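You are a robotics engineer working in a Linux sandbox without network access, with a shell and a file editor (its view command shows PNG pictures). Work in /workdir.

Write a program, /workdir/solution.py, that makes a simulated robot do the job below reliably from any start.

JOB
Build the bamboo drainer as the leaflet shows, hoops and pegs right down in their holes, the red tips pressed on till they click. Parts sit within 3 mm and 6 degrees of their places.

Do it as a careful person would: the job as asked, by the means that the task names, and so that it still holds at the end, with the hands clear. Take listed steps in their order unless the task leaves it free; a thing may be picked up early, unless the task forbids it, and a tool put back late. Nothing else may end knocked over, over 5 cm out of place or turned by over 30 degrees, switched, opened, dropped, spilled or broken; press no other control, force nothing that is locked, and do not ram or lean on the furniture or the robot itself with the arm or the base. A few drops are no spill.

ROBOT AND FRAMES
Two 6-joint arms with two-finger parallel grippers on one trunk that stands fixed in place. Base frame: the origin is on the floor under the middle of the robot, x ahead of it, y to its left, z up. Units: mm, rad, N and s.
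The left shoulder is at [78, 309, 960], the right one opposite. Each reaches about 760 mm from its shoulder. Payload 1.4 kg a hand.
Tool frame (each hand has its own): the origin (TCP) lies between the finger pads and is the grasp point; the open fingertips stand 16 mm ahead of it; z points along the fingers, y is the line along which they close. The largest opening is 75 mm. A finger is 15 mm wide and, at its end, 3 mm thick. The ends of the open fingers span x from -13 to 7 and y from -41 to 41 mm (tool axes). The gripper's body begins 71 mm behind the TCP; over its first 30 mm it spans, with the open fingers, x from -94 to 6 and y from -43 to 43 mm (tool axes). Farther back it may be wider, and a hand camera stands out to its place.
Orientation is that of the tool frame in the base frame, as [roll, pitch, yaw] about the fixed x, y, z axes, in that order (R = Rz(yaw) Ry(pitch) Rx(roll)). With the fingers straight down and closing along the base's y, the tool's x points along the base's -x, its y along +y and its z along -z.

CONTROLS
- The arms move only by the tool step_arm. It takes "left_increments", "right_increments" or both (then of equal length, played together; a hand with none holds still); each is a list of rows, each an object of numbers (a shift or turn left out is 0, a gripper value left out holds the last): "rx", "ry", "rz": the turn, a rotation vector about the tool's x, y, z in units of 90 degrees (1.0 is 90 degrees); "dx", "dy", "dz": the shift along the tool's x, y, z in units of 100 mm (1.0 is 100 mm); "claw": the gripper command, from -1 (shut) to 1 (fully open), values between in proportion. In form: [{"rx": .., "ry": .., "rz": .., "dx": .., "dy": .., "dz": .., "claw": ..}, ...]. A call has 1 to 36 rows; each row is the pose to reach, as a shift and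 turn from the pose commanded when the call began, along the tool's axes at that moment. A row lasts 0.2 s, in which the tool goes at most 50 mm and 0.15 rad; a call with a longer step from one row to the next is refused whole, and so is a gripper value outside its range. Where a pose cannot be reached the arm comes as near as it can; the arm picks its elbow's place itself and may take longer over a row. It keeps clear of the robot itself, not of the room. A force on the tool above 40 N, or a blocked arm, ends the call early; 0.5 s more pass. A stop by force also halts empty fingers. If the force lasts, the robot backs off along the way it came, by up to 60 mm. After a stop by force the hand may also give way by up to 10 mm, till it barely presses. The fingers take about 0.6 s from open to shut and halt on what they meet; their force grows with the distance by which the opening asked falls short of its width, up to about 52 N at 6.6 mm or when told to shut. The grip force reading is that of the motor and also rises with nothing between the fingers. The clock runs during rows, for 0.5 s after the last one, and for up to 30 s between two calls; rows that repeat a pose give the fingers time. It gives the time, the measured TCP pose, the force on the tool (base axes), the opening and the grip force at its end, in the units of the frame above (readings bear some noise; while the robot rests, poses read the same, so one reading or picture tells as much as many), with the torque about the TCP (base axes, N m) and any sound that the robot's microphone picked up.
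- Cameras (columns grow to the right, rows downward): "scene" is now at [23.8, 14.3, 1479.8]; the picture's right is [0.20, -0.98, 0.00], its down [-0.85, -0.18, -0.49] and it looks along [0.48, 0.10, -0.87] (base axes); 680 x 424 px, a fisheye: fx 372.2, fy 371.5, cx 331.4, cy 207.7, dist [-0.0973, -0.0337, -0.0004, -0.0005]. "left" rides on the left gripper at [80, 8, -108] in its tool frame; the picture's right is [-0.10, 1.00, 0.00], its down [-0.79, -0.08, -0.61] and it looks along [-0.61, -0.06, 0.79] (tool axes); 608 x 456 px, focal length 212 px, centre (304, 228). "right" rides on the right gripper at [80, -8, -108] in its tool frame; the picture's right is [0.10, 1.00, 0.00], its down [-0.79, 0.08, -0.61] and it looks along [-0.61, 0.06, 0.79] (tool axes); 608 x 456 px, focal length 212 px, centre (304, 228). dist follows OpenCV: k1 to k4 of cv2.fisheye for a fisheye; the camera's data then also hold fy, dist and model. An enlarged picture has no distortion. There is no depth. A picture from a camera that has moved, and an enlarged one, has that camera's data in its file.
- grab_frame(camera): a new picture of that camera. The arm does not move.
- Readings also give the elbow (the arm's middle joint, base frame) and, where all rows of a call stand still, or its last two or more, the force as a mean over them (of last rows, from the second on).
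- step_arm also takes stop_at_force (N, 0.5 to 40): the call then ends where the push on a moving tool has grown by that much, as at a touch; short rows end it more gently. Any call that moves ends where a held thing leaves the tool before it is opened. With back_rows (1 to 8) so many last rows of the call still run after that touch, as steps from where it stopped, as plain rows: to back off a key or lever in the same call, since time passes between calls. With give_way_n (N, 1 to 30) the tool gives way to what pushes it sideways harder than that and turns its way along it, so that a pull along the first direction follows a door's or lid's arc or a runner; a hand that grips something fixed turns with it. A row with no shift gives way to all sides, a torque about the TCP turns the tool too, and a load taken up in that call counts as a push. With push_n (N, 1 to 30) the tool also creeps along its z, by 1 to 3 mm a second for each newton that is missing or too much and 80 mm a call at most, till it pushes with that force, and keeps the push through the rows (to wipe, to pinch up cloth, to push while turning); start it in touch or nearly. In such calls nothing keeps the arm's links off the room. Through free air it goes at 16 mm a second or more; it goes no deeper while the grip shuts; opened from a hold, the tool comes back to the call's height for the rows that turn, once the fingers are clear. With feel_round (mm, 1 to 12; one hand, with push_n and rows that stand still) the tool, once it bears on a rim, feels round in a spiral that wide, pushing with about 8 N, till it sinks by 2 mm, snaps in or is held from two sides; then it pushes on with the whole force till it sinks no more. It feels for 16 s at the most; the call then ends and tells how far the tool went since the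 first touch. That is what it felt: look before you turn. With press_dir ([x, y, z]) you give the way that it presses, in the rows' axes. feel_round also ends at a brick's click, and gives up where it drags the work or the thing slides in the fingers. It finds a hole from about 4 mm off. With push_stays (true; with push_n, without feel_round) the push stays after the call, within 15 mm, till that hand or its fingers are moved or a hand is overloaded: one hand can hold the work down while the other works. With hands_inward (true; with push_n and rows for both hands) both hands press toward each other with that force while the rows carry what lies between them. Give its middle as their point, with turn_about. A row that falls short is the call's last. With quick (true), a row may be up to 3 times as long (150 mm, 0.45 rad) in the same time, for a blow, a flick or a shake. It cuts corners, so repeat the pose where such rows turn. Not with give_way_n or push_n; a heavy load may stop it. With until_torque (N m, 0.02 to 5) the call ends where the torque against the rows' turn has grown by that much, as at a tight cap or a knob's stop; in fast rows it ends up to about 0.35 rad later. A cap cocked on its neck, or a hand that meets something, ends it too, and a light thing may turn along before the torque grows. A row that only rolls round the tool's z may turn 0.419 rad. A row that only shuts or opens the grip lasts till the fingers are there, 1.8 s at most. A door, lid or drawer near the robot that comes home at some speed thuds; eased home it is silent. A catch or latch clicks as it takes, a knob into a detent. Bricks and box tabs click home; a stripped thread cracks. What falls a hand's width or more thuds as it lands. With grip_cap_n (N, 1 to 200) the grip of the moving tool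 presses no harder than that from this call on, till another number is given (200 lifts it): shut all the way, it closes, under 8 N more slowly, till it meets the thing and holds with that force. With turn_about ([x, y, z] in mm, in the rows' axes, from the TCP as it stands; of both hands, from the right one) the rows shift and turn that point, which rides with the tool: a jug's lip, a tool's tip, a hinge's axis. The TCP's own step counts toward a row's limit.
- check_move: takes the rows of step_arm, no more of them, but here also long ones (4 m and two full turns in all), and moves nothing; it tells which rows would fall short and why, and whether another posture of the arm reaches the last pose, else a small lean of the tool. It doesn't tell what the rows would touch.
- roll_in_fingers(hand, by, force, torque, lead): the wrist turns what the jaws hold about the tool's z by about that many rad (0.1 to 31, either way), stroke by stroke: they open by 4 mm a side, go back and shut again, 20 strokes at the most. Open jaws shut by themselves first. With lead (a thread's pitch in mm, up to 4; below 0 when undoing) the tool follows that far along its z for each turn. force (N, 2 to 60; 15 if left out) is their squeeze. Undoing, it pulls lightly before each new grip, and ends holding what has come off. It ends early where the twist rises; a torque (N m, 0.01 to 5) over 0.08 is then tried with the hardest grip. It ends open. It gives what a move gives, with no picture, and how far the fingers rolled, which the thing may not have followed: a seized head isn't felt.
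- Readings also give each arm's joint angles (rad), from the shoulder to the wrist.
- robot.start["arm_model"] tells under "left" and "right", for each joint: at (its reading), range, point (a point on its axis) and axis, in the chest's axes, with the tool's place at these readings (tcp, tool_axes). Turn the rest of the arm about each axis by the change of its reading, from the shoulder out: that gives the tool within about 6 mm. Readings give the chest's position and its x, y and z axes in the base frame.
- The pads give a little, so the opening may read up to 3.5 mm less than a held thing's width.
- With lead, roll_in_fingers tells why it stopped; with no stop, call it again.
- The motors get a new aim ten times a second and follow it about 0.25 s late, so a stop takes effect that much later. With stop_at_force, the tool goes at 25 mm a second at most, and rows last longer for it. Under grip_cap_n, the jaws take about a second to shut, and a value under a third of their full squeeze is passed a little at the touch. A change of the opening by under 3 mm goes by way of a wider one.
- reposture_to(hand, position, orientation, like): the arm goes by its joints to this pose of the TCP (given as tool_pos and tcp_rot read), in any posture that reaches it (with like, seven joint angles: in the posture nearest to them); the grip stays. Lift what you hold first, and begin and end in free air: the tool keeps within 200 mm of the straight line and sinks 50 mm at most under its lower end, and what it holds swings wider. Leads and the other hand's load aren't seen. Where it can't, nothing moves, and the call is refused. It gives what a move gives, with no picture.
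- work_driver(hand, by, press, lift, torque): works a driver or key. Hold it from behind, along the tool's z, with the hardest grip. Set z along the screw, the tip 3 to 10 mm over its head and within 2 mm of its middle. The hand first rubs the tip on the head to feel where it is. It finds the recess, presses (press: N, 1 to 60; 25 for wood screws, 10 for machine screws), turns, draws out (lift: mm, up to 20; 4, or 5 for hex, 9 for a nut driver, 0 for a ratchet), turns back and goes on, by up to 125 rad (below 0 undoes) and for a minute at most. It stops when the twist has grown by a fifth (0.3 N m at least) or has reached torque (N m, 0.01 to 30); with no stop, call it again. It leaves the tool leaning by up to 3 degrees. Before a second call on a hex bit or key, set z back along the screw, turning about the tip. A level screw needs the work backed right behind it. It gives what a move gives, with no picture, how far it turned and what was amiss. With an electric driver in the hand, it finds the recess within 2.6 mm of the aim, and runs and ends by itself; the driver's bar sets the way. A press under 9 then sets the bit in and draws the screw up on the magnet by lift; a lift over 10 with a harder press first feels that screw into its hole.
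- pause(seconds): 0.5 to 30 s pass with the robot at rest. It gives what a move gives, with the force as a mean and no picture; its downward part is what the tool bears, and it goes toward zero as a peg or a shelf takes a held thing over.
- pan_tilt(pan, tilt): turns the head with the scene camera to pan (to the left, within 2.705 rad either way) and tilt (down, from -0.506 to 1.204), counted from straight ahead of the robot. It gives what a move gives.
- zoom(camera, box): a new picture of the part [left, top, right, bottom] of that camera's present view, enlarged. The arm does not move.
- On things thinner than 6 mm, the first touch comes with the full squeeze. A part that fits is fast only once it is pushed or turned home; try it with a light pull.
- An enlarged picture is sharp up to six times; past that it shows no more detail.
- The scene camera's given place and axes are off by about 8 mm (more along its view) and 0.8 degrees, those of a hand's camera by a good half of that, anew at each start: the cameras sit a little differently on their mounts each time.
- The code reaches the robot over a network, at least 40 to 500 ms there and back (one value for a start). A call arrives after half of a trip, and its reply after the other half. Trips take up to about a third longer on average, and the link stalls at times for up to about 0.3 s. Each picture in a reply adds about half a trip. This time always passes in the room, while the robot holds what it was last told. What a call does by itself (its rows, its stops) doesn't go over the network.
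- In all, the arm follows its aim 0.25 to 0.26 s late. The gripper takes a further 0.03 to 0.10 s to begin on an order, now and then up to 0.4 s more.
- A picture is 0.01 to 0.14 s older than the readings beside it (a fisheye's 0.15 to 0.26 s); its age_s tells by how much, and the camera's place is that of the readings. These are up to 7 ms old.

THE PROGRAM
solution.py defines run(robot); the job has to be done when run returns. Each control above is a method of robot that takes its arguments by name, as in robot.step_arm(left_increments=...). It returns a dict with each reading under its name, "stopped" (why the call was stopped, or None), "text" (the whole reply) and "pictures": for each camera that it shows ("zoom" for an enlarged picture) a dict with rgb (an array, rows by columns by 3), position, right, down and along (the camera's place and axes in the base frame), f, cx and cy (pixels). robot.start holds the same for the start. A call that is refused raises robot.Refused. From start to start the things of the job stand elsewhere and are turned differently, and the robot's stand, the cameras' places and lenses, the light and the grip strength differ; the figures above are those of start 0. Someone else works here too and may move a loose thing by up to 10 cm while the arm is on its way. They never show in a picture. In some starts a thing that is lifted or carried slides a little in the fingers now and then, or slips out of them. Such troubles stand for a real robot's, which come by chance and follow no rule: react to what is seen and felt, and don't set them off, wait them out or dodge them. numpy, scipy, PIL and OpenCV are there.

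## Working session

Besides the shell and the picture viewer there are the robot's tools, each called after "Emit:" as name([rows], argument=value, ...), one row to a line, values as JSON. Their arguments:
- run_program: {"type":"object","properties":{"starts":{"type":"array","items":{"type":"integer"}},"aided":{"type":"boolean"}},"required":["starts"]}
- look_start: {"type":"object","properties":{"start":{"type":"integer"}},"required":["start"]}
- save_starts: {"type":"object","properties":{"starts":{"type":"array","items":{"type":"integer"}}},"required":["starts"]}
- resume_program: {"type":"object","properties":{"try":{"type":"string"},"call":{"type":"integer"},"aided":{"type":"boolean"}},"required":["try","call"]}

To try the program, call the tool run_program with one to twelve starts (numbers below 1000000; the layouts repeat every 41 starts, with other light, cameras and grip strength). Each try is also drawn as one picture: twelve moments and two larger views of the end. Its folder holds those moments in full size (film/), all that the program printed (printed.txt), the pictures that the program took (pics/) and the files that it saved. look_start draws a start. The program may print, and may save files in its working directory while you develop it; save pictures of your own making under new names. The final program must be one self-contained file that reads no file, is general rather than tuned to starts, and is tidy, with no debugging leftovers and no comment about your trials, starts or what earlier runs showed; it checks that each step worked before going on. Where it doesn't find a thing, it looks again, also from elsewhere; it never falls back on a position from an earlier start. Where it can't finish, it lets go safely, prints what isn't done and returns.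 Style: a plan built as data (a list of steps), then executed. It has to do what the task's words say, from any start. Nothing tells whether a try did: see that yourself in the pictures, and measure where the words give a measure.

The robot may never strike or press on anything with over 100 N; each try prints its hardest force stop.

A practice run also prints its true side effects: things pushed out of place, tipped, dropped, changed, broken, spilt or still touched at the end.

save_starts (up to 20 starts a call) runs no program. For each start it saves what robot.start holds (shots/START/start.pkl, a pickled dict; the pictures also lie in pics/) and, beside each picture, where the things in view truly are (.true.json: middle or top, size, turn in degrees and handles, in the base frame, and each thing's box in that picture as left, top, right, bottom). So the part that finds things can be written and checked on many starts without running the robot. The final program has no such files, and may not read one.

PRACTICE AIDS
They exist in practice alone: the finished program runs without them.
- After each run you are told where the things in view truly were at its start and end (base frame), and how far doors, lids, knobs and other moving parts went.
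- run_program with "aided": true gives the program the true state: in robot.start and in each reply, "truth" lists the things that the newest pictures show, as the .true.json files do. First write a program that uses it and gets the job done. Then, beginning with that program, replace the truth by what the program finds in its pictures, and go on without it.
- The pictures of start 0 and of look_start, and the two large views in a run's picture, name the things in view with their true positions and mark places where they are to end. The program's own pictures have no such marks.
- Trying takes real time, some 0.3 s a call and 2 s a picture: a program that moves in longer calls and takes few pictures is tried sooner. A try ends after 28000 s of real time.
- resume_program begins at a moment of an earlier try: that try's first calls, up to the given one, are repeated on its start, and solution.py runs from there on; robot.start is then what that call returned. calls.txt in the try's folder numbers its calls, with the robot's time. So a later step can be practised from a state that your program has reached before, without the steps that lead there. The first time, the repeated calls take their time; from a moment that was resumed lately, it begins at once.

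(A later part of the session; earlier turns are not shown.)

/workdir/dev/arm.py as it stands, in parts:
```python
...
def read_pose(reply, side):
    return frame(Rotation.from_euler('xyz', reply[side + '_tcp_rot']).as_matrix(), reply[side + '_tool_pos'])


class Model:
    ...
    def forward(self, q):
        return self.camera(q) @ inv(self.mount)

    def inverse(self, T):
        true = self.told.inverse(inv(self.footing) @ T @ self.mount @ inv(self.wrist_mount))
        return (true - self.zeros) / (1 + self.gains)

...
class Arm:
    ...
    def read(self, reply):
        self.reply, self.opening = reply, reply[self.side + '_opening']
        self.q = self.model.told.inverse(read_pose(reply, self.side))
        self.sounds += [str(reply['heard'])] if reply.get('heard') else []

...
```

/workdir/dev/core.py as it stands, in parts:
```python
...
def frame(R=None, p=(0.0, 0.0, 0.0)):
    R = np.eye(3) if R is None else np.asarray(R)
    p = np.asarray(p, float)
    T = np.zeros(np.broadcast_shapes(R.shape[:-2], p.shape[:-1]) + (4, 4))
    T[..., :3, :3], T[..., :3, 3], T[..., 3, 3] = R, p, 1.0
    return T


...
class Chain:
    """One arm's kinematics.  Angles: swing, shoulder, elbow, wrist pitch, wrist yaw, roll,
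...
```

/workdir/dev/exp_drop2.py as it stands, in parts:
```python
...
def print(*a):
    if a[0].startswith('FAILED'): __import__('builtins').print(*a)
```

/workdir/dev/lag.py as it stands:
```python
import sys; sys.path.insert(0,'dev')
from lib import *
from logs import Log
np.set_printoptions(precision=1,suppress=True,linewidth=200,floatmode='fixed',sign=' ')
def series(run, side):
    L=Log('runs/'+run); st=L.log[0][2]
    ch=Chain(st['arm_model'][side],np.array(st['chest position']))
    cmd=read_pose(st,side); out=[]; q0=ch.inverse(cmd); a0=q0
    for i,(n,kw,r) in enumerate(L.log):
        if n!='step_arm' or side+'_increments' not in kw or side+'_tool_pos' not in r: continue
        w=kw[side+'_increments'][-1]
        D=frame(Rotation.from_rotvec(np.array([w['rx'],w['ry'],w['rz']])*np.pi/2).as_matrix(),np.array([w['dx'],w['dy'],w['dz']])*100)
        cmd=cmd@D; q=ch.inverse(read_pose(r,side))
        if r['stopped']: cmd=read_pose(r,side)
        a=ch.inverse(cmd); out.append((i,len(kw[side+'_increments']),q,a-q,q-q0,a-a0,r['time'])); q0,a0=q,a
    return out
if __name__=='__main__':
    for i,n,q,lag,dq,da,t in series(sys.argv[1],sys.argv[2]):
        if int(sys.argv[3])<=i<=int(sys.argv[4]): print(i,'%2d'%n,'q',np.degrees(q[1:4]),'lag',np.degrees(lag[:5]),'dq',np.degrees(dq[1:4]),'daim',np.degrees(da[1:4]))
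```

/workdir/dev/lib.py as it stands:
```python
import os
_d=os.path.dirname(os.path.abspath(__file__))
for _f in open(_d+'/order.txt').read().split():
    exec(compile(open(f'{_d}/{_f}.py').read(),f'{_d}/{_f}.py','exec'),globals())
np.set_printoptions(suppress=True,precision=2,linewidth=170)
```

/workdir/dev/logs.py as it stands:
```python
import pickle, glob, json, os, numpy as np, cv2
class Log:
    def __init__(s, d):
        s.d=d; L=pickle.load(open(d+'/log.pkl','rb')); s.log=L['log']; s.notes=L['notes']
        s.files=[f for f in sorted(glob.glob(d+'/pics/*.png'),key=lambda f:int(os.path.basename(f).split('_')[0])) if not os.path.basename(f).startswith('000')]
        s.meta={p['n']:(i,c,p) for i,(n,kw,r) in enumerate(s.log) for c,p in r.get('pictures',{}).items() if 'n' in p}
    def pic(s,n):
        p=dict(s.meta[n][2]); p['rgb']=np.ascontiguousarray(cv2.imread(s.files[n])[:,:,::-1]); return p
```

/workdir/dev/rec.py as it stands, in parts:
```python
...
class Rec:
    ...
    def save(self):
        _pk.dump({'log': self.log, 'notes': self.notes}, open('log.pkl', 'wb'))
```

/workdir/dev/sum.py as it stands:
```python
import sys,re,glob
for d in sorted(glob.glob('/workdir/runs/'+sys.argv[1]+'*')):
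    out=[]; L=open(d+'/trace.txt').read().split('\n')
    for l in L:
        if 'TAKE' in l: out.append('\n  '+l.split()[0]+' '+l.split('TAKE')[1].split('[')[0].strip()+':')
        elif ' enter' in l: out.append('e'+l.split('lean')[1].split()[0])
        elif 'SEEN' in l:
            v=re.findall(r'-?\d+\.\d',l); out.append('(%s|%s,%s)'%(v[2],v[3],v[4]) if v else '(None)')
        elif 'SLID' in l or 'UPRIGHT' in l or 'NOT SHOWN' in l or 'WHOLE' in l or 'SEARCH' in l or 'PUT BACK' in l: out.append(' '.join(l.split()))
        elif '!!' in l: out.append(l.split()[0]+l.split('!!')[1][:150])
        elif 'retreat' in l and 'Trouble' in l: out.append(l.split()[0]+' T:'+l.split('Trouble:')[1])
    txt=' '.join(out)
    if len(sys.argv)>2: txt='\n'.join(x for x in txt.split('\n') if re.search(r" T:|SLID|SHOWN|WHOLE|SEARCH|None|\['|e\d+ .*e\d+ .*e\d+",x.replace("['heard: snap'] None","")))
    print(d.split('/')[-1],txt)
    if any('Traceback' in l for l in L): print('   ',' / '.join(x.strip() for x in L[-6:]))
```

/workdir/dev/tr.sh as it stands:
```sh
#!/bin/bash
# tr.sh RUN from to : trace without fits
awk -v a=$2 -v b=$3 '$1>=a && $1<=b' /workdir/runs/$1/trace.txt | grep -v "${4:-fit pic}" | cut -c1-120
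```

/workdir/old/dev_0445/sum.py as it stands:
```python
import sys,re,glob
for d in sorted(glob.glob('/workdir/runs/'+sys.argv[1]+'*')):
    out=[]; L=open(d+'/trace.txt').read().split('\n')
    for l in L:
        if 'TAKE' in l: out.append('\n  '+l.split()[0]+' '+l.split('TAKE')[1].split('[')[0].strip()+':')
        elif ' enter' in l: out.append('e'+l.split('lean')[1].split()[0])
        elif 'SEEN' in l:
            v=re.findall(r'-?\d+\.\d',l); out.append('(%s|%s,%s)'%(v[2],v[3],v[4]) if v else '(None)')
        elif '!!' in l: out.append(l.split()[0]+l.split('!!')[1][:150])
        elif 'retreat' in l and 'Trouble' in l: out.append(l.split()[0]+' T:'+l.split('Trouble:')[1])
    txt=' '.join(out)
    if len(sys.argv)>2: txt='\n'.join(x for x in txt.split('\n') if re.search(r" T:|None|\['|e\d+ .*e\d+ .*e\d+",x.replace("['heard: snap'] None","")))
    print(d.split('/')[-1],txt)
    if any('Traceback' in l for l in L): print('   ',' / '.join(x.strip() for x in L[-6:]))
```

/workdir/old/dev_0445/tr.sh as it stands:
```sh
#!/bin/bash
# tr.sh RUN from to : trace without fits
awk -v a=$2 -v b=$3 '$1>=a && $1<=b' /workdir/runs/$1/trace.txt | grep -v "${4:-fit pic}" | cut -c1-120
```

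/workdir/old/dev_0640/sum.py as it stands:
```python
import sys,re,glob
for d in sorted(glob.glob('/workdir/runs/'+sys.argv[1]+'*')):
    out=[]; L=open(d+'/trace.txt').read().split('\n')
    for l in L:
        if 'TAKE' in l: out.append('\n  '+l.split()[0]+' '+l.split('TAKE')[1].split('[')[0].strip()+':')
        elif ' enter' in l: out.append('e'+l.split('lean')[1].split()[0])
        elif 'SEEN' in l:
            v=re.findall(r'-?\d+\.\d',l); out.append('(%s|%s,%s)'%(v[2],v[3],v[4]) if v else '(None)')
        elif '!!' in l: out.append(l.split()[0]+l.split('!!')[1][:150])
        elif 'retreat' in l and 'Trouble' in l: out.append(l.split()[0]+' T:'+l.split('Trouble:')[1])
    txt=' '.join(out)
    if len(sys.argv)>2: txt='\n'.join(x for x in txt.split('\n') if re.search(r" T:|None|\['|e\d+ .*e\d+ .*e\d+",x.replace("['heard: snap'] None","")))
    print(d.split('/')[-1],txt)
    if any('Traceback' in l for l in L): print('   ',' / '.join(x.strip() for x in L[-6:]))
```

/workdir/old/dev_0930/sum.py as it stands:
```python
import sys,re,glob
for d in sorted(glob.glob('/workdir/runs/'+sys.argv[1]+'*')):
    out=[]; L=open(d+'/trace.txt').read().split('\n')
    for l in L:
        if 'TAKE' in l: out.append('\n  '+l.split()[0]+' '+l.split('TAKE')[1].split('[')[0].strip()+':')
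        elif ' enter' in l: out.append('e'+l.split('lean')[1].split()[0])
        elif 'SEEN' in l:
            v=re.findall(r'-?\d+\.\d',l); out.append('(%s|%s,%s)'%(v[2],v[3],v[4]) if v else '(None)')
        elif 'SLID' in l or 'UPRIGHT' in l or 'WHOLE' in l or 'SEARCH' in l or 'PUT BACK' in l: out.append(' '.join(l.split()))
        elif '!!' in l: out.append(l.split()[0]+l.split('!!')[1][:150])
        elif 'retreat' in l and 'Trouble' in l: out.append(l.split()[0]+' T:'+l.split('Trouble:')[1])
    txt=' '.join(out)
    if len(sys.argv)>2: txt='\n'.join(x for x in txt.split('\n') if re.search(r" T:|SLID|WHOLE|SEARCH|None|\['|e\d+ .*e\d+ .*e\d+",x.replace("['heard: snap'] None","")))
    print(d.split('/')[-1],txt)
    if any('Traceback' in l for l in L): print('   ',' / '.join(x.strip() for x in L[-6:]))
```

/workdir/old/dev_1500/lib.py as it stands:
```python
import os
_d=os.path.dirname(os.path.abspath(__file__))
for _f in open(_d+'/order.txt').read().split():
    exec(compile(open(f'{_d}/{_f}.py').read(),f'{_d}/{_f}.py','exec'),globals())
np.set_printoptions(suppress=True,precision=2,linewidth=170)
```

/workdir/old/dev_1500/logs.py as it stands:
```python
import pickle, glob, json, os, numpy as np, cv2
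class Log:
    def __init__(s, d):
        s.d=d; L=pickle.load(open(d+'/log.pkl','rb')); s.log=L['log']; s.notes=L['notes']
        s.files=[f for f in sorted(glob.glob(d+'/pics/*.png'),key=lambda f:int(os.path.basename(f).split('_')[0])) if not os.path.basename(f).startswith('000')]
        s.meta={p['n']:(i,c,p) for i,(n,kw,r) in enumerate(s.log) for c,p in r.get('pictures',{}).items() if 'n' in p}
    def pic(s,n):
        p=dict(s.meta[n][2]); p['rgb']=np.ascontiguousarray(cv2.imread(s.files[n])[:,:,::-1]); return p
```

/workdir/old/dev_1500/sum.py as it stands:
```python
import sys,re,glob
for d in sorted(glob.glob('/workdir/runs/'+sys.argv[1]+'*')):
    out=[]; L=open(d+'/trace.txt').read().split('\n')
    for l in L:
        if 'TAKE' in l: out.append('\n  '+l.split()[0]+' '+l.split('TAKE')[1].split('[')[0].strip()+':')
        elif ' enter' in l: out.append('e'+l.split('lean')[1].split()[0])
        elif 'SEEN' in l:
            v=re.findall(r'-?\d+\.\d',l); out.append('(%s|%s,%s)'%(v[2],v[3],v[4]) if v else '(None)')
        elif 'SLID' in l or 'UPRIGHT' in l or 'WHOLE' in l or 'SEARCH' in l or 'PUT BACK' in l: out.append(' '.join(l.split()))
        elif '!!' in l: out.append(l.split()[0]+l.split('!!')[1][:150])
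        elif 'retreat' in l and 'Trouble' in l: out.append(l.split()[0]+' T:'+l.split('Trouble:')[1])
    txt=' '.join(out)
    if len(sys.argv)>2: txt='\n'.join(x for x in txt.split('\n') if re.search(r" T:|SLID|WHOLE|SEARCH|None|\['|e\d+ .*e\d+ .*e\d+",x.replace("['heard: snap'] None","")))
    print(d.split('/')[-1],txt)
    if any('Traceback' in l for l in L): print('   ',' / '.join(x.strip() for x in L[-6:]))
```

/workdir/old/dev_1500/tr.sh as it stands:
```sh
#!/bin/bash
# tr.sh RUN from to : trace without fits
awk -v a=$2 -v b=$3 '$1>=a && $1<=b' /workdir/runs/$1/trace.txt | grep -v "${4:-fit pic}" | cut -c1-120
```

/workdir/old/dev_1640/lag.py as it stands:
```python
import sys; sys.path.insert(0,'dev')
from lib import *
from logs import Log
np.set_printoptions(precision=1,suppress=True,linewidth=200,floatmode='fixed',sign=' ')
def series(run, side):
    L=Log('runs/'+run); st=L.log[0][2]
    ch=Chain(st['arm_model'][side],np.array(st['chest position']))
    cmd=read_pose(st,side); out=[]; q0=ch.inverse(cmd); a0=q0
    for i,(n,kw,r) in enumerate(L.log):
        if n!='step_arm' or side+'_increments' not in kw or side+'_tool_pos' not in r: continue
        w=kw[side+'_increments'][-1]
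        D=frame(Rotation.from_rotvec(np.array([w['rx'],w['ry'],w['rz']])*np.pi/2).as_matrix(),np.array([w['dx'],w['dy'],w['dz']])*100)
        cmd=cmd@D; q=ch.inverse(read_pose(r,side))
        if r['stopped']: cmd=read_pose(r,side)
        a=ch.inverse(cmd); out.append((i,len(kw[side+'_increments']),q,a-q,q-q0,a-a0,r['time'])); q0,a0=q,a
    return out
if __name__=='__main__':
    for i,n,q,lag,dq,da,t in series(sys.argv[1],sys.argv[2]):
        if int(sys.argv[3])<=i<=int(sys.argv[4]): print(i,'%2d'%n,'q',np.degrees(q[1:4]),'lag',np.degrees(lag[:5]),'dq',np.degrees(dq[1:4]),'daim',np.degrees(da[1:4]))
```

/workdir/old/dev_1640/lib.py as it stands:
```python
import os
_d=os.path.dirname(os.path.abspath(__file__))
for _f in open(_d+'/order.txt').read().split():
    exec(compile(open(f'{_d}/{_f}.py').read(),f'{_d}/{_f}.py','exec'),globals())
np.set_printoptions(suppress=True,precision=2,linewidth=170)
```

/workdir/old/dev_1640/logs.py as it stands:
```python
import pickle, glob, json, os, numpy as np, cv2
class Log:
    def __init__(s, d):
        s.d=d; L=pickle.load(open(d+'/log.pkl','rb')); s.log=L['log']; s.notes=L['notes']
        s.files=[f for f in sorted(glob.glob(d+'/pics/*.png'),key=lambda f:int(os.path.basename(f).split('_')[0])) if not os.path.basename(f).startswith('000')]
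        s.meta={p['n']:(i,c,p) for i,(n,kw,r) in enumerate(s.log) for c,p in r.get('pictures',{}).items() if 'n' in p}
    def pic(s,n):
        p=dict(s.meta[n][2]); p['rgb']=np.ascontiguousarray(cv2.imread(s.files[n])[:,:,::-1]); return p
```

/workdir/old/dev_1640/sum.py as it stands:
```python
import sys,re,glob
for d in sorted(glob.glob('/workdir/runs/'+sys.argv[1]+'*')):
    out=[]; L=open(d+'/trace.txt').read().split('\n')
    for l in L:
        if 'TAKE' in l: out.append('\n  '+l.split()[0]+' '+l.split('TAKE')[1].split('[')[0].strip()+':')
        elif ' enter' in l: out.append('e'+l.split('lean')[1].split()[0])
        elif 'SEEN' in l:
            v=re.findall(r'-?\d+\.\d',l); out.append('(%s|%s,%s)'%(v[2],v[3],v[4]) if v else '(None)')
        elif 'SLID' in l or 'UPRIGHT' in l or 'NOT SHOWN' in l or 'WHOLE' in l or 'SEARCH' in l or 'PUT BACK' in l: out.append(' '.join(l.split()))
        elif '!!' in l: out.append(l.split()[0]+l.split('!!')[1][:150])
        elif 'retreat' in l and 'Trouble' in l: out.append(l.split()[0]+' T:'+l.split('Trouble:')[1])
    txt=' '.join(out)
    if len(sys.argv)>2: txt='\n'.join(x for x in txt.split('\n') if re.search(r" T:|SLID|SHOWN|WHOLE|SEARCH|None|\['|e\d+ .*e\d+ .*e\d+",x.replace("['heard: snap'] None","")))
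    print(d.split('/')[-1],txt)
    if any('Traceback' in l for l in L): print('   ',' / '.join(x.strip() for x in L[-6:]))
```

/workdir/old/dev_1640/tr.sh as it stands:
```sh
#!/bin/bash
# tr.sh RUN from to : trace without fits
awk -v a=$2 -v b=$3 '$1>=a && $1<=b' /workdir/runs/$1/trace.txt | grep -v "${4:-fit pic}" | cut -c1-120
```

```bash
cd /workdir; bash dev/tr.sh 032_start135 155 190 | cut -c1-110; bash dev/tr.sh 032_start135 226 270 | cut -c1-110;  python3 dev/lag.py 032_start135 left 156 178
```

```text
155   bear 6.0 [0.1 1.1 -8.3][0.3 -0.1 0.1] F [-4 3 7]
156   bear 6.0 [0.1 0.6 -8.0][0.3 -0.3 0.0] F [-2 1 7]
157   bear 0.0 [1.2 -0.5 -3.2][-0.0 -0.4 0.2] F [-2 3 -0]
157   settle True [0.5 -0.5 1.0][-0.0 -0.4 0.2]
158   look [2.2 0.3 -1.6][-0.3 -0.2 0.1] ERR [2.0 0.7 -1.0] tilt true 1 mine 1
158  SEEN tall hoop [0.1 0.1 0.4][-0.5 -0.1 -0.2]
159   opening 23.9 grip 0.0
159   slack [2] [1.1 0.0 2.9 -2.5 -1.1 -0.6]
161  SEEN tall hoop [-0.1 -0.0 -0.4][1.6 0.1 0.1]
161  UPRIGHT
164   settle True [-0.9 -0.1 -1.9][-0.1 -0.0 0.5]
164   slack [3] [0.3 -0.7 0.8 -3.9 0.7 -0.2]
165   settle True [0.4 -0.2 2.0][-0.3 -0.0 0.3]
166   opening 6.3 grip 0.1
167   opening 24.1 grip 0.1
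169  SEEN tall hoop [-0.0 -0.6 -0.3][-2.4 -0.3 0.1]
169  UPRIGHT
171   settle True [-1.4 -0.1 -0.4][-0.1 -0.3 0.1]
173   settle True [0.4 -0.3 1.2][-0.1 -0.2 -0.0]
174   opening 6.3 grip 0.0
175   opening 24.3 grip 0.0
177  SEEN tall hoop [0.1 -0.5 -0.5][-2.8 -0.5 0.1]
177  UPRIGHT
179   settle True [1.3 0.1 1.0][0.1 -0.3 0.5]
179   slack [2 3] [-0.7 -0.7 4.0 -4.8 -0.4 0.3]
182   settle True [-0.5 0.1 0.7][0.2 0.1 -0.1]
183   opening 6.6 grip 0.0
184   opening 23.7 grip 0.1
186  SEEN tall hoop [0.0 -0.7 -0.3][-2.9 -0.5 0.1]
226   bear 6.0 [0.6 -2.7 -3.6][-0.6 -0.4 -0.3] F [2 -2 6]
227   bear 6.0 [0.6 -2.7 -3.8][-0.6 -0.4 -0.3] F [3 -3 6]
228   bear 0.0 [2.1 -4.3 -1.2][-0.9 -0.4 0.0] F [-1 2 2]
228   slack [3] [-0.3 -0.6 0.9 2.8 0.9 2.3]
229   slack [3 5] [-0.8 -0.6 1.1 4.4 1.8 3.4]
230   slack [3 5] [-0.6 -0.6 1.2 5.1 1.7 2.6]
231   settle False [1.3 -1.6 1.8][-0.6 -0.3 0.1]
232   look [2.6 -2.0 -0.8][-0.7 -0.2 0.0] ERR [1.6 -0.8 -2.1] tilt true 1 mine 1
232  SEEN tall hoop [0.1 0.5 -0.3][0.3 0.5 -0.6]
233   opening 24.4 grip 0.0
233   slack [2 3 5] [-0.8 -0.8 2.7 2.6 1.7 3.6]
235  SEEN tall hoop [0.1 -0.4 -1.2][-2.6 -0.6 0.0]
235  UPRIGHT
237   settle True [-1.6 0.2 -0.4][-0.2 -0.2 -0.0]
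241   settle True [0.3 -0.5 0.3][-0.2 0.1 -0.3]
242   opening 6.6 grip 0.0
243   opening 23.7 grip 0.0
243   slack [2] [0.1 -0.5 2.5 -2.4 -0.3 0.1]
245  SEEN tall hoop [0.0 -0.5 -1.3][-2.7 -0.3 0.1]
245  UPRIGHT
247   slack [2] [-0.8 -0.3 3.4 -2.3 1.5 -0.3]
248   slack [2 3] [-0.6 -0.4 5.4 -5.5 1.2 -0.1]
249   slack [2 3] [-0.5 -0.4 4.7 -5.1 1.2 -0.1]
250   slack [2 3] [-0.6 -0.4 4.6 -5.0 1.3 -0.1]
251   settle False [-0.5 0.6 3.4][-0.4 -0.7 -0.1]
251   slack [2 3] [-0.5 -0.4 5.2 -5.9 1.0 -0.1]
254   settle True [-0.2 0.2 -0.2][0.1 0.3 -0.4]
255   opening 5.6 grip 2.4
256   opening 23.7 grip 0.1
258  SEEN tall hoop [-0.0 -0.7 -0.7][-2.9 -0.4 0.1]
258  UPRIGHT
261   settle True [-1.2 1.2 -1.9][-0.1 -0.4 0.1]
263   settle True [0.1 0.2 1.2][-0.1 0.0 -0.2]
264   opening 6.1 grip 1.9
265   opening 23.9 grip 0.0
267  SEEN tall hoop [0.0 -0.5 -0.6][-3.0 -0.3 -0.0]
156 13 q [ 68.1 -37.3 -94.7] lag [-0.0 -0.5 -0.5 -0.3 -0.4] dq [-0.3 -0.4  0.4] daim [-4.6 -2.6 -4.8]
158  4 q [ 68.2 -37.9 -94.4] lag [-0.0 -0.5  0.1 -0.6 -0.4] dq [ 0.1 -0.6  0.3] daim [ 0.0  0.0  0.0]
159  6 q [  59.1  -23.9 -100.2] lag [ 0.1 -1.8  1.1 -1.0 -0.3] dq [-9.1 14.0 -5.8] daim [-10.4  15.0  -6.1]
161  6 q [  57.8  -22.5 -100.9] lag [-0.0  1.3 -0.6  0.9  0.2] dq [-1.2  1.4 -0.7] daim [ 1.9 -0.4  1.2]
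162  4 q [  59.4  -22.6 -100.2] lag [-0.1  0.9 -0.7  0.5  0.4] dq [ 1.6 -0.1  0.7] daim [ 1.1 -0.2  0.3]
163  2 q [  59.5  -23.0 -100.3] lag [-0.0  0.8 -0.4 -0.7  0.4] dq [ 0.1 -0.3 -0.1] daim [-0.0  0.0 -1.3]
164  6 q [ 68.4 -38.2 -94.1] lag [ 0.0  1.0 -0.5  0.4  0.2] dq [  8.9 -15.2   6.2] daim [  9.0 -15.3   7.3]
165  4 q [ 68.4 -38.3 -93.8] lag [ 0.0  1.0 -0.4  0.1  0.1] dq [-0.0 -0.1  0.3] daim [ 0.0  0.0  0.0]
166  4 q [ 68.3 -38.3 -93.9] lag [ 0.0  1.0 -0.4  0.2  0.2] dq [-0.0 -0.0 -0.1] daim [ 0.0  0.0  0.0]
167  6 q [ 60.5 -24.5 -98.8] lag [ 0.2 -1.6  1.1 -1.1 -0.2] dq [-7.8 13.8 -4.9] daim [-10.4  15.2  -6.1]
169  7 q [  58.2  -22.6 -100.5] lag [ 0.1  1.2 -0.5  0.4  0.3] dq [-2.4  1.9 -1.8] daim [ 0.4  0.3 -0.3]
170  3 q [  59.3  -22.8 -100.5] lag [ 0.1  1.0 -0.6  0.4  0.4] dq [ 1.1 -0.1  0.1] daim [ 0.9 -0.3  0.1]
171  6 q [ 68.5 -38.2 -94.1] lag [ 0.1  1.0 -0.6  0.5  0.2] dq [  9.3 -15.5   6.3] daim [  9.3 -15.4   6.4]
172  2 q [ 68.5 -38.2 -94.2] lag [ 0.1  1.1 -0.6  0.7 -0.3] dq [-0.0  0.0 -0.0] daim [ 0.0 -0.0  0.2]
173  4 q [ 68.6 -38.3 -94.2] lag [ 0.0  0.9 -0.6  0.8  0.1] dq [ 0.1 -0.1 -0.0] daim [ 0.0  0.0  0.0]
174  4 q [ 68.7 -38.6 -94.0] lag [ 0.1  0.9 -0.3  0.6  0.0] dq [ 0.1 -0.3  0.2] daim [ 0.0  0.0  0.0]
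175  6 q [ 60.7 -24.4 -98.7] lag [ 0.2 -1.6  0.9 -0.9  0.0] dq [-8.0 14.1 -4.7] daim [-10.4  15.3  -6.2]
177  7 q [  58.1  -22.4 -100.9] lag [ 0.1  1.2 -1.2  1.2  0.3] dq [-2.6  2.1 -2.2] daim [ 0.3  0.0 -0.1]
178  3 q [ 59.5 -24.0 -99.3] lag [ 0.0  0.7  0.1 -0.1  0.2] dq [ 1.4 -1.6  1.6] daim [ 0.9 -0.4  0.3]
```

```bash
cd /workdir; python3 dev/sum.py 03[12] | grep -E 'hoop' | sed -E 's/ +[0-9]+ SLID[^e]*sup 0\.[0-9]+//; s/[0-9]+ UPRIGHT/U/g; s/\((-?[0-9.]+)\|(-?[0-9.]+),(-?[0-9.]+)\)/\2/g' | grep ' U' | cut -c1-110
```

```text
  91 tall hoop: e30 e31 0.0 -1.2 U -0.0 U -0.1 U 0.1 
  88 tall hoop: e33 1.4 2.8 U 0.0 
  191 low hoop: e27 1.8 2.3 U -2.5 U -0.1 
  136 tall hoop: e44 2.7 2.7 U 1.9 U -0.2 
  206 low hoop: e39 0.7 -2.8 U -0.0 
  95 tall hoop: e29 0.5 -0.4 U -0.7 U 0.1 
  150 tall hoop: e19 e21 0.8 0.7 U -0.6 U 0.1 
  87 tall hoop: e6 0.2 0.5 U 0.6 U 0.5 U 0.7 
  143 tall hoop: e4 e4 0.8 1.0 U 1.3 U 0.2 
  132 tall hoop: e16 -0.3 -1.4 U 2.4 U 0.1 
  196 low hoop: e20 -0.1 2.5 U -0.0 
  93 tall hoop: e6 -0.0 -0.1 U -0.2 U -0.1 U -0.2 
  156 tall hoop: e7 -0.1 -0.0 U -0.1 U -0.1 U -0.2 
  94 tall hoop: e58 e58 e59 e61 e62 e62 e66 e66 e68 0.3 1.9 U -3.5 U -4.4 U 310 ['stopped in row 5 (left hand)
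  317 tall hoop: e14 -0.2 1.7 U 2.6 U -0.1 
  376 tall hoop: e50 1.5 2.6 U 2.6 U -2.1 U -0.2 
  447 low hoop: e46 0.6 -3.0 U -3.2 U -3.0 U 0.2 
  90 tall hoop: e58 2.5 2.7 U -2.0 U 2.4 U 0.1 
  166 tall hoop: e49 e50 -0.1 -3.1 U -0.2 
  283 low hoop: e38 1.7 1.7 U -0.2 
  135 tall hoop: e7 0.2 2.8 U -0.0 
  147 tall hoop: e17 e17 e17 -0.6 -1.4 U 0.2 
  88 tall hoop: e52 e53 1.3 1.5 U -2.0 U -2.9 U -0.1 
  83 tall hoop: e59 e59 e61 -0.5 1.6 U -2.4 U -2.8 U -2.9 
  192 tall hoop: e51 0.3 -2.6 U -2.7 U -2.9 U -3.0 
```

```bash
cd /workdir; cat > dev/fric.py <<'E'
import sys,glob,os; sys.path.insert(0,'dev')
from lib import *
from logs import Log
def calls(run, side):
    L=Log(run); st=L.log[0][2]
    ch=Chain(st['arm_model'][side],np.array(st['chest position']))
    cmd=read_pose(st,side); out=[]; q0=ch.inverse(cmd)
    for i,(n,kw,r) in enumerate(L.log):
        if n!='step_arm' or side+'_increments' not in kw or side+'_tool_pos' not in r: continue
        W=kw[side+'_increments']
        Ds=frame(Rotation.from_rotvec(np.array([[w['rx'],w['ry'],w['rz']] for w in W])*np.pi/2).as_matrix(),np.array([[w['dx'],w['dy'],w['dz']] for w in W])*100)
        A=ch.inverse(np.concatenate([cmd[None],cmd@Ds])); cmd=cmd@Ds[-1]; q=ch.inverse(read_pose(r,side))
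        if r['stopped']: cmd=read_pose(r,side); out.append(None); q0=q; continue
        T=ch.forward(q); P=ch.forward(q+np.vstack([np.zeros(6),1e-4*np.eye(6)]))@frame(None,[-35,0,-110])
        lever=(P[1:,2,3]-P[0,2,3])/1e-4
        dA=np.diff(A,axis=0); mono=np.abs(dA[len(dA)//2:].sum(0))>0.98*np.abs(dA[len(dA)//2:]).sum(0)
        out.append(dict(i=i,n=len(W),q=q,lag=A[-1]-q,dq=q-q0,lever=lever,p=T[:3,3],move=np.linalg.norm(T[:3,3]-ch.forward(q0)[:3,3]),dir=np.sign(dA[len(dA)//2:].sum(0))*mono)); q0=q
    return out
rows=[]
for k,run in enumerate(sorted(sum([glob.glob('runs/'+a+'*') for a in sys.argv[1:]],[]))):
    for s,side in enumerate(('left','right')):
        C=[c for c in calls(run,side) if c is None or (c['move']>18 and c['n']<30)]
        for a,b in zip(C,C[1:]):
            if a is None or b is None or np.linalg.norm(a['p']-b['p'])>130: continue
            for j in range(6):
                if a['dir'][j]*b['dir'][j]<0 and min(a['dq'][j]*a['dir'][j],b['dq'][j]*b['dir'][j])>np.radians(0.7):
                    rows.append((2*k+s,j,np.degrees((a['lag'][j]-b['lag'][j])*a['dir'][j]/2),abs(a['lever'][j]+b['lever'][j])/2))
R=np.array(rows); R=R[np.isfinite(R).all(1)]; np.save('/tmp/fric.npy',R)
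import matplotlib
E
sed -i '$d' dev/fric.py; cat >> dev/fric.py <<'E'
for j in range(6):
    r=R[R[:,1]==j]
    if len(r)<10: continue
    x=least_squares(lambda x:x[0]+x[1]*r[:,3]/100-r[:,2],[0.3,0],loss='soft_l1',f_scale=0.1).x
    res=r[:,2]-x[0]-x[1]*r[:,3]/100
    per=[np.median(r[r[:,0]==k,2]/(x[0]+x[1]*r[r[:,0]==k,3]/100)) for k in np.unique(r[:,0]) if (r[:,0]==k).sum()>=4]
    print('joint',j,'n',len(r),'fit %.2f + %.3f per 100mm'%tuple(x),'mad %.2f'%np.median(np.abs(res)),'per-arm scale',np.round(np.percentile(per,[0,25,50,75,100]),2) if per else '')
    e=np.percentile(r[:,3],[0,20,40,60,80,95,100])
    print('    ',' | '.join('%.0f: %.2f'%(np.median(r[m,3]),np.median(r[m,2])) for a,b in zip(e,e[1:]) for m in [(r[:,3]>=a)&(r[:,3]<=b)]))
E
python3 dev/fric.py 031 032 028
```

```text
joint 0 n 81 fit 0.26 + 0.000 per 100mm mad 0.05 per-arm scale [0.76 0.89 0.94 0.95 0.95]
     0: 0.26 | 0: 0.26 | 0: 0.26 | 0: 0.26 | 0: 0.25 | 0: 0.25
joint 1 n 742 fit 0.33 + 0.146 per 100mm mad 0.09 per-arm scale [0.86 0.96 1.02 1.05 1.12]
     301: 0.74 | 352: 0.85 | 394: 0.93 | 449: 0.99 | 525: 1.08 | 584: 1.18
joint 2 n 1056 fit 0.41 + 0.046 per 100mm mad 0.16 per-arm scale [0.54 0.93 1.   1.06 1.37]
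     227: 0.53 | 255: 0.51 | 274: 0.51 | 302: 0.55 | 323: 0.54 | 348: 0.72
joint 3 n 1112 fit 0.61 + 0.017 per 100mm mad 0.16 per-arm scale [0.65 0.88 0.99 1.1  1.31]
     4: 0.63 | 14: 0.61 | 34: 0.59 | 53: 0.63 | 71: 0.58 | 103: 0.77
joint 4 n 99 fit 0.38 + 0.559 per 100mm mad 0.14 per-arm scale [0.55 0.77 1.04 1.27 1.39]
     1: 0.22 | 4: 0.49 | 8: 0.41 | 12: 0.51 | 24: 0.48 | 30: 0.54
joint 5 n 72 fit 0.32 + 1.732 per 100mm mad 0.09 per-arm scale [0.97 0.99 1.   1.02 1.03]
     1: 0.37 | 1: 0.33 | 3: 0.33 | 3: 0.37 | 4: 0.44 | 6: 0.41
```

```bash
cd /workdir; cat > dev/fric2.py <<'E'
import sys; A=sys.argv[1:]; sys.argv=sys.argv[:1]
exec(open('dev/fric.py').read().split('rows=[]')[0])
rows=[]
for run in sorted(sum([glob.glob('runs/'+a+'*') for a in A],[])):
    tr=open(run+'/trace.txt').read().split('\n')
    bad=set()
    for l in tr:
        if 'wriggle' in l or 'bear' in l or 'opening' in l: c=int(l.split()[0]); bad|={c-1,c-2}
    for side in 'left','right':
        C=calls(run,side)
        for a,b in zip(C,C[1:]):
            if a is None or b is None or a['i'] in bad or b['i'] in bad or np.linalg.norm(a['p']-b['p'])>60: continue
            for j in range(6):
                if a['dq'][j]*b['dq'][j]<0 and min(abs(a['dq'][j]),abs(b['dq'][j]))>np.radians(0.2):
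                    rows.append((j,np.degrees((a['lag'][j]-b['lag'][j])*np.sign(a['dq'][j])/2),np.degrees(abs(a['dq'][j])),np.degrees(abs(b['dq'][j])),abs(a['lever'][j])))
R=np.array(rows); R=R[np.isfinite(R).all(1)]
for j in range(6):
    r=R[R[:,0]==j]; out=[]
    for name,m in (('small-small',(r[:,2]<1)&(r[:,3]<1)),('big-small',(r[:,2]>=1)&(r[:,3]<1)),('big-big',(r[:,2]>=1)&(r[:,3]>=1))):
        if m.sum()>5: out.append('%s n%d %s'%(name,m.sum(),np.round(np.percentile(r[m,1],[15,50,85]),2)))
    print(j,' | '.join(out))
r=R[(R[:,0]==1)&(R[:,3]<1)]; e=np.percentile(r[:,4],[0,25,50,75,92,100])
print(' | '.join('%.0f: %.2f'%(np.median(r[m,4]),np.median(r[m,1])) for a,b in zip(e,e[1:]) for m in [(r[:,4]>=a)&(r[:,4]<=b)]))
E
python3 dev/fric2.py 031 032 028; cat dev/settles.py | head -20
```

```text
0 small-small n90 [-0.01  0.1   0.25] | big-small n28 [-0.    0.08  0.17]
1 small-small n45 [-0.28 -0.12  0.5 ] | big-small n94 [-0.59  0.19  1.  ] | big-big n135 [-0.12  0.94  1.23]
2 small-small n174 [-0.16  0.2   0.4 ] | big-small n160 [-0.14  0.27  0.53] | big-big n469 [-0.01  0.43  0.77]
3 small-small n219 [-0.07  0.18  0.33] | big-small n134 [-0.02  0.19  0.39] | big-big n220 [0.14 0.51 0.75]
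4 small-small n303 [0.11 0.21 0.33] | big-small n84 [0.17 0.27 0.4 ] | big-big n13 [-0.02  0.14  0.23]
5 small-small n176 [0.02 0.14 0.23] | big-small n95 [-0.01  0.12  0.24]
444: 0.62 | 484: 0.00 | 501: 0.05 | 521: -0.14 | 557: -0.13
import sys,re,glob,numpy as np,collections
for a in sys.argv[1:]:
    R=collections.defaultdict(list)
    for f in glob.glob('/workdir/runs/'+a+'*/trace.txt'):
        L=[l for l in open(f) if 'fit pic' not in l and 'slack' not in l]
        for l,nx in zip(L,L[1:]):
            if ' settle ' in l:
                w=nx.split()[1]; v=np.array([float(x) for x in re.findall(r'-?\d+\.\d',l)])
                R[w].append(('False' in l,np.linalg.norm(v[:2]),abs(v[2]),np.linalg.norm(v[3:])))
    for k,v in sorted(R.items()):
        v=np.array(v,float); print(a,'before',k,len(v),'False %.2f'%v[:,0].mean(),'xy pct50/90/99',np.percentile(v[:,1],[50,90,99]).round(1),'z',np.percentile(v[:,2],[50,90,99]).round(1),'rot',np.percentile(v[:,3],[50,90,99]).round(1))
```

```bash
cd /workdir && wc -l dev/{head,core,solids,vision,parts,hand,planner,survey,arm,calib,skills,job}.py && cat dev/build.sh && ls runs | tail -3
```

```text
    17 dev/head.py
   135 dev/core.py
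   204 dev/solids.py
   189 dev/vision.py
   108 dev/parts.py
    23 dev/hand.py
   145 dev/planner.py
   395 dev/survey.py
   215 dev/arm.py
    66 dev/calib.py
   361 dev/skills.py
   130 dev/job.py
  1988 total
#!/bin/bash
cd /workdir; for f in $(cat dev/order.txt) "$@"; do cat dev/$f.py; done > solution.py; python3 -c "import runpy; runpy.run_path('solution.py')"
031_start99
032_start123
032_start135
```

```bash
cd /workdir && cat dev/arm.py
```

```text
# ---------------------------------------------------------------- one arm

# Per joint: about how far (rad) it lags its aim through friction, and how stiff it is (N mm / rad).
FRICTION = np.radians([0.13, 0.7, 0.3, 0.27, 0.27, 0.22])
STIFFNESS = np.array([80e3, 80e3, 80e3, 10e3, 10e3, 10e3])
SLACK = 2.5 * FRICTION    # no joint that is held back is driven harder than by so much more lag
MOST_SAG = np.radians(2.5)
# The usual errors of the told kinematics: joint zeros, joint gains, the root's pose and the camera's.
ERROR_SIZES = np.r_[[0.035] * 6, [0.01] * 6, 8.0, 8.0, 8.0, 0.006, 0.006, 0.02, [3.0] * 3, [0.01] * 3]
FIX_NOISE = np.array([0.8, 0.8, 0.8, 0.003, 0.003, 0.003])
HAND_PICTURE = (608, 456)


def read_pose(reply, side):
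    return frame(Rotation.from_euler('xyz', reply[side + '_tcp_rot']).as_matrix(), reply[side + '_tool_pos'])


class Model:
    """Where an arm's camera and fingers truly are at the joint angles that it reads."""

    def __init__(self, start, side):
        self.told = Chain(start['arm_model'][side], np.array(start['chest position']))
        self.root = self.told.root
        self.told_mount = inv(read_pose(start, side)) @ told_pose(start['pictures'][side])
        self.mount = self.told_mount
        self.shell = PALM + [camera_housing(self.mount)]
        self.fixes = []
        self.assume(np.zeros(len(ERROR_SIZES)))

    def assume(self, errors):
        self.errors = errors
        self.zeros, self.gains, root, mount = np.split(errors * ERROR_SIZES, 4)
        self.footing = nudged(frame(None, self.root), root) @ frame(None, -self.root)
        self.wrist_mount = nudged(self.mount, mount)

    def camera(self, q):
        return self.footing @ self.told.forward(q * (1 + self.gains) + self.zeros) @ self.wrist_mount

    def forward(self, q):
        return self.camera(q) @ inv(self.mount)

    def inverse(self, T):
        true = self.told.inverse(inv(self.footing) @ T @ self.mount @ inv(self.wrist_mount))
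        return (true - self.zeros) / (1 + self.gains)

    def margin(self, q):
        return np.minimum(self.told.margin(q), self.told.margin(q * (1 + self.gains) + self.zeros) + 0.03)

    def jacobian(self, q, point):
        """How the tool's point moves and turns with each joint."""
        T = self.forward(q + np.vstack([np.zeros(6), 1e-4 * np.eye(6)])) @ frame(None, point)
        return np.array([gap(T[0], moved) for moved in T[1:]]).T / 1e-4

    def learn(self, q, camera):
        """Takes in that the camera was seen to be at this pose at these angles."""
        self.fixes.append((q, camera))
        angles = np.array([fix[0] for fix in self.fixes])

        def misfit(errors):
            self.assume(errors)
            misses = [gap(T, fix[1]) / FIX_NOISE for T, fix in zip(self.camera(angles), self.fixes)]
            return np.r_[np.ravel(misses), errors]

        self.assume(least_squares(misfit, self.errors, loss='soft_l1', f_scale=2.0).x)


class Arm:
    """Moves one arm by its joints' aims, making up for their friction and softness."""

    def __init__(self, robot, side):
        self.robot, self.side, self.model = robot, side, Model(robot.start, side)
        self.sounds = []
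        self.read(robot.start)
        self.aim, self.heading, self.sag = self.q, np.zeros(6), np.zeros(6)
        self.rest = np.array([0.8 if side == 'left' else -0.8, -0.25, -0.15, -0.2, 0.0, 0.0])

    def read(self, reply):
        self.reply, self.opening = reply, reply[self.side + '_opening']
        self.q = self.model.told.inverse(read_pose(reply, self.side))
        self.sounds += [str(reply['heard'])] if reply.get('heard') else []

    @property
    def tool(self):
        return self.model.forward(self.q)

    @property
    def strain(self):
        """How far the joints lag their aims, apart from friction.  In free air that is their sag."""
        return self.aim - self.q - self.heading * FRICTION

    def drive(self, aims, opening=None, **options):
        """Sends the motors to these aims, one a row."""
        told = self.model.told
        aims = np.clip(aims, told.low + 0.003, told.high - 0.003)
        for first in range(0, len(aims), 36):
            some, rows = aims[first:first + 36], []
            for D in inv(told.forward(self.aim)) @ told.forward(some):
                step = np.r_[D[:3, 3] / 100, rotvec(D[:3, :3]) / (np.pi / 2)]
                rows.append(dict(zip(('dx', 'dy', 'dz', 'rx', 'ry', 'rz'), step.tolist())))
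                if opening is not None:
                    rows[-1]['claw'] = float(2 * opening / FULL_OPENING - 1)
            try:
                self.read(self.robot.step_arm(**{self.side + '_increments': rows}, **options))
            except self.robot.Refused as refusal:
                raise Trouble(f'a move of the {self.side} arm was refused: {refusal}') from refusal
            self.aim = some[-1]
            if self.reply['stopped']:
                self.aim, self.heading = self.q, np.zeros(6)
                raise Trouble(self.reply['stopped'].split(';')[0])

    def paced(self, way, pace):
        """Joint angles along the way, easing in and out, at most pace (mm) apart at the tool."""
        way = np.vstack([a + np.outer(np.arange(6) / 6, b - a) for a, b in zip(way, way[1:])] + [way[-1]])
        T = self.model.told.forward(way)
        steps = np.array([gap(a, b) for a, b in zip(T, T[1:])])
        done = np.r_[0, np.cumsum(np.maximum(np.linalg.norm(steps[:, :3], axis=1),
                                             np.linalg.norm(steps[:, 3:], axis=1) * 350) + 1e-9)]
        t = np.linspace(0, 1, 2 + int(1.5 * done[-1] / pace))[1:]
        return np.array([np.interp(t * t * (3 - 2 * t) * done[-1], done, angles) for angles in way.T]).T

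    def follow(self, way, pace=30.0, opening=None, boost=0.0):
        """Goes through these joint angles."""
        strain = np.clip(self.strain, self.sag - SLACK, self.sag + SLACK)
        last, aims = self.q, []
        for q in self.paced(np.vstack([self.q, way]), pace):
            self.heading = np.clip(self.heading + (q - last) / 3e-4, -1, 1)
            aims.append(q + strain + self.heading * FRICTION * (1 + boost))
            last = q
        self.drive(self.paced(np.array([self.aim, aims[0]]), 40.0)[:-1].tolist() + aims + aims[-1:], opening)

    def reach(self, poses):
        q = self.model.inverse(poses)
        if self.model.margin(q).min() < 0:
            raise Trouble(f'the {self.side} arm does not reach that far')
        return q

    def note_sag(self):
        """In free air, more strain than the arm's weight can cause means that the robot has changed its aim."""
        if np.abs(self.strain).max() > MOST_SAG:
            self.aim = self.aim - self.strain
        self.sag = self.strain

    def go(self, poses, pace=20.0):
        """Takes the tool through these poses, to one in free air."""
        if len(poses):
            self.follow(self.reach(poses), pace)
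            self.note_sag()

    def settle(self, goal, point, tolerance, tries=5):
        """Creeps till the tool's point is where goal has it, by the wrist and elbow where they can do it."""
        asked, before = np.zeros(6), self.q
        for _ in range(tries):
            miss = gap(self.tool @ frame(None, point), goal @ frame(None, point)) / tolerance
            if np.abs(miss).max() < 1:
                return True
            J = self.model.jacobian(self.q, point) / tolerance[:, None]
            for joints in ([3, 4, 5], [2, 3, 4, 5], [1, 2, 3, 4, 5], [0, 2, 3, 4, 5], [0, 1, 2, 3, 4, 5]):
                part, change = J[:, joints], np.zeros(6)
                change[joints] = np.linalg.solve(part.T @ part + 400 * np.eye(len(joints)), part.T @ miss)
                if np.abs(miss - J @ change).max() < 0.7:
                    break
            change[np.abs(J * change).max(0) < 0.15] = 0
            stuck = (asked * change > 0) & ((self.q - before) * asked < 0.35 * asked ** 2)
            asked, before = change, self.q
            self.follow(self.q + 0.8 * change, 8.0, boost=0.25 * stuck)
        return False

    def spiral(self, goal, point, radius):
        """Goes down to the goal while the tool's point circles out to that radius and back, feeling for a way in."""
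        t = np.linspace(0, 1, 73)[1:, None]
        turn = 12 * np.pi * t
        circles = radius * np.minimum(t / 0.85, (1 - t) / 0.15) * np.c_[np.cos(turn), np.sin(turn), 0 * t]
        way = self.q + np.minimum(7 * t, 0.7 + 0.3 * t) * (self.reach(goal) - self.q)
        way[:, 2:5] += circles @ np.linalg.pinv(self.model.jacobian(self.q, point)[:3, 2:5], 0.1).T
        self.follow(way, 3.0)

    def bear(self, q, lag, point, force):
        """Aims at these angles and so far beyond that the tool's point presses down with that force."""
        aim = q + lag - force * self.model.jacobian(q, point)[2] / STIFFNESS
        self.drive(self.paced(np.array([self.aim, aim]), 12.0))

    def travel(self, goal, ceiling, load=(), opening=None):
        """Goes to these joint angles, keeping the hand and its load above the ceiling on the way."""
        way = self.q + np.outer(np.linspace(0, 1, 13)[1:], goal - self.q)
        solids = self.model.shell + fingers(FULL_OPENING) + list(load)
        for _ in range(25):
            way[:-1, 1] -= 0.02 * (lowest(solids, self.model.forward(way[:-1])) < ceiling)
        self.follow(way, 36.0, opening)
        self.note_sag()

    def rise(self, ceiling, load=()):
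        """Goes straight up till the hand and its load are above the ceiling."""
        rise = ceiling - lowest(self.model.shell + fingers(self.opening) + list(load), self.tool)
        if rise > 0:
            way = column(self.model, self.tool, self.tool[:3, 3], rise + 5.0)
            self.go(way[:max(1, np.argmin(np.r_[self.model.margin(self.model.inverse(way)) >= 0, False]))], 12.0)

    def park(self, ceiling, load=()):
        self.rise(ceiling, load)
        self.travel(self.rest, ceiling, load)

    def set_opening(self, opening, **options):
        self.drive([self.aim] * 4, opening, **options)

    def view(self, points, margin):
        """An enlarged picture of the points from the hand's camera."""
        seen = around(carry(inv(self.model.camera(self.q)), points), margin)
        pixels = seen[:, :2] / np.maximum(seen[:, 2:], 20.0) / HAND_VIEW * HAND_PICTURE / 2 + np.divide(HAND_PICTURE, 2)
        return View(enlarged(self.robot, self.side, pixels, HAND_PICTURE, HAND_PICTURE), self.model.camera(self.q))

    def in_the_way(self):
        """The fingers, as they hide or shade things before the hand's camera."""
        return [Body(fingers(self.opening - np.clip(self.opening - 8.0, -0.8, 4.0), self.opening + 1.0), self.tool)]
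```

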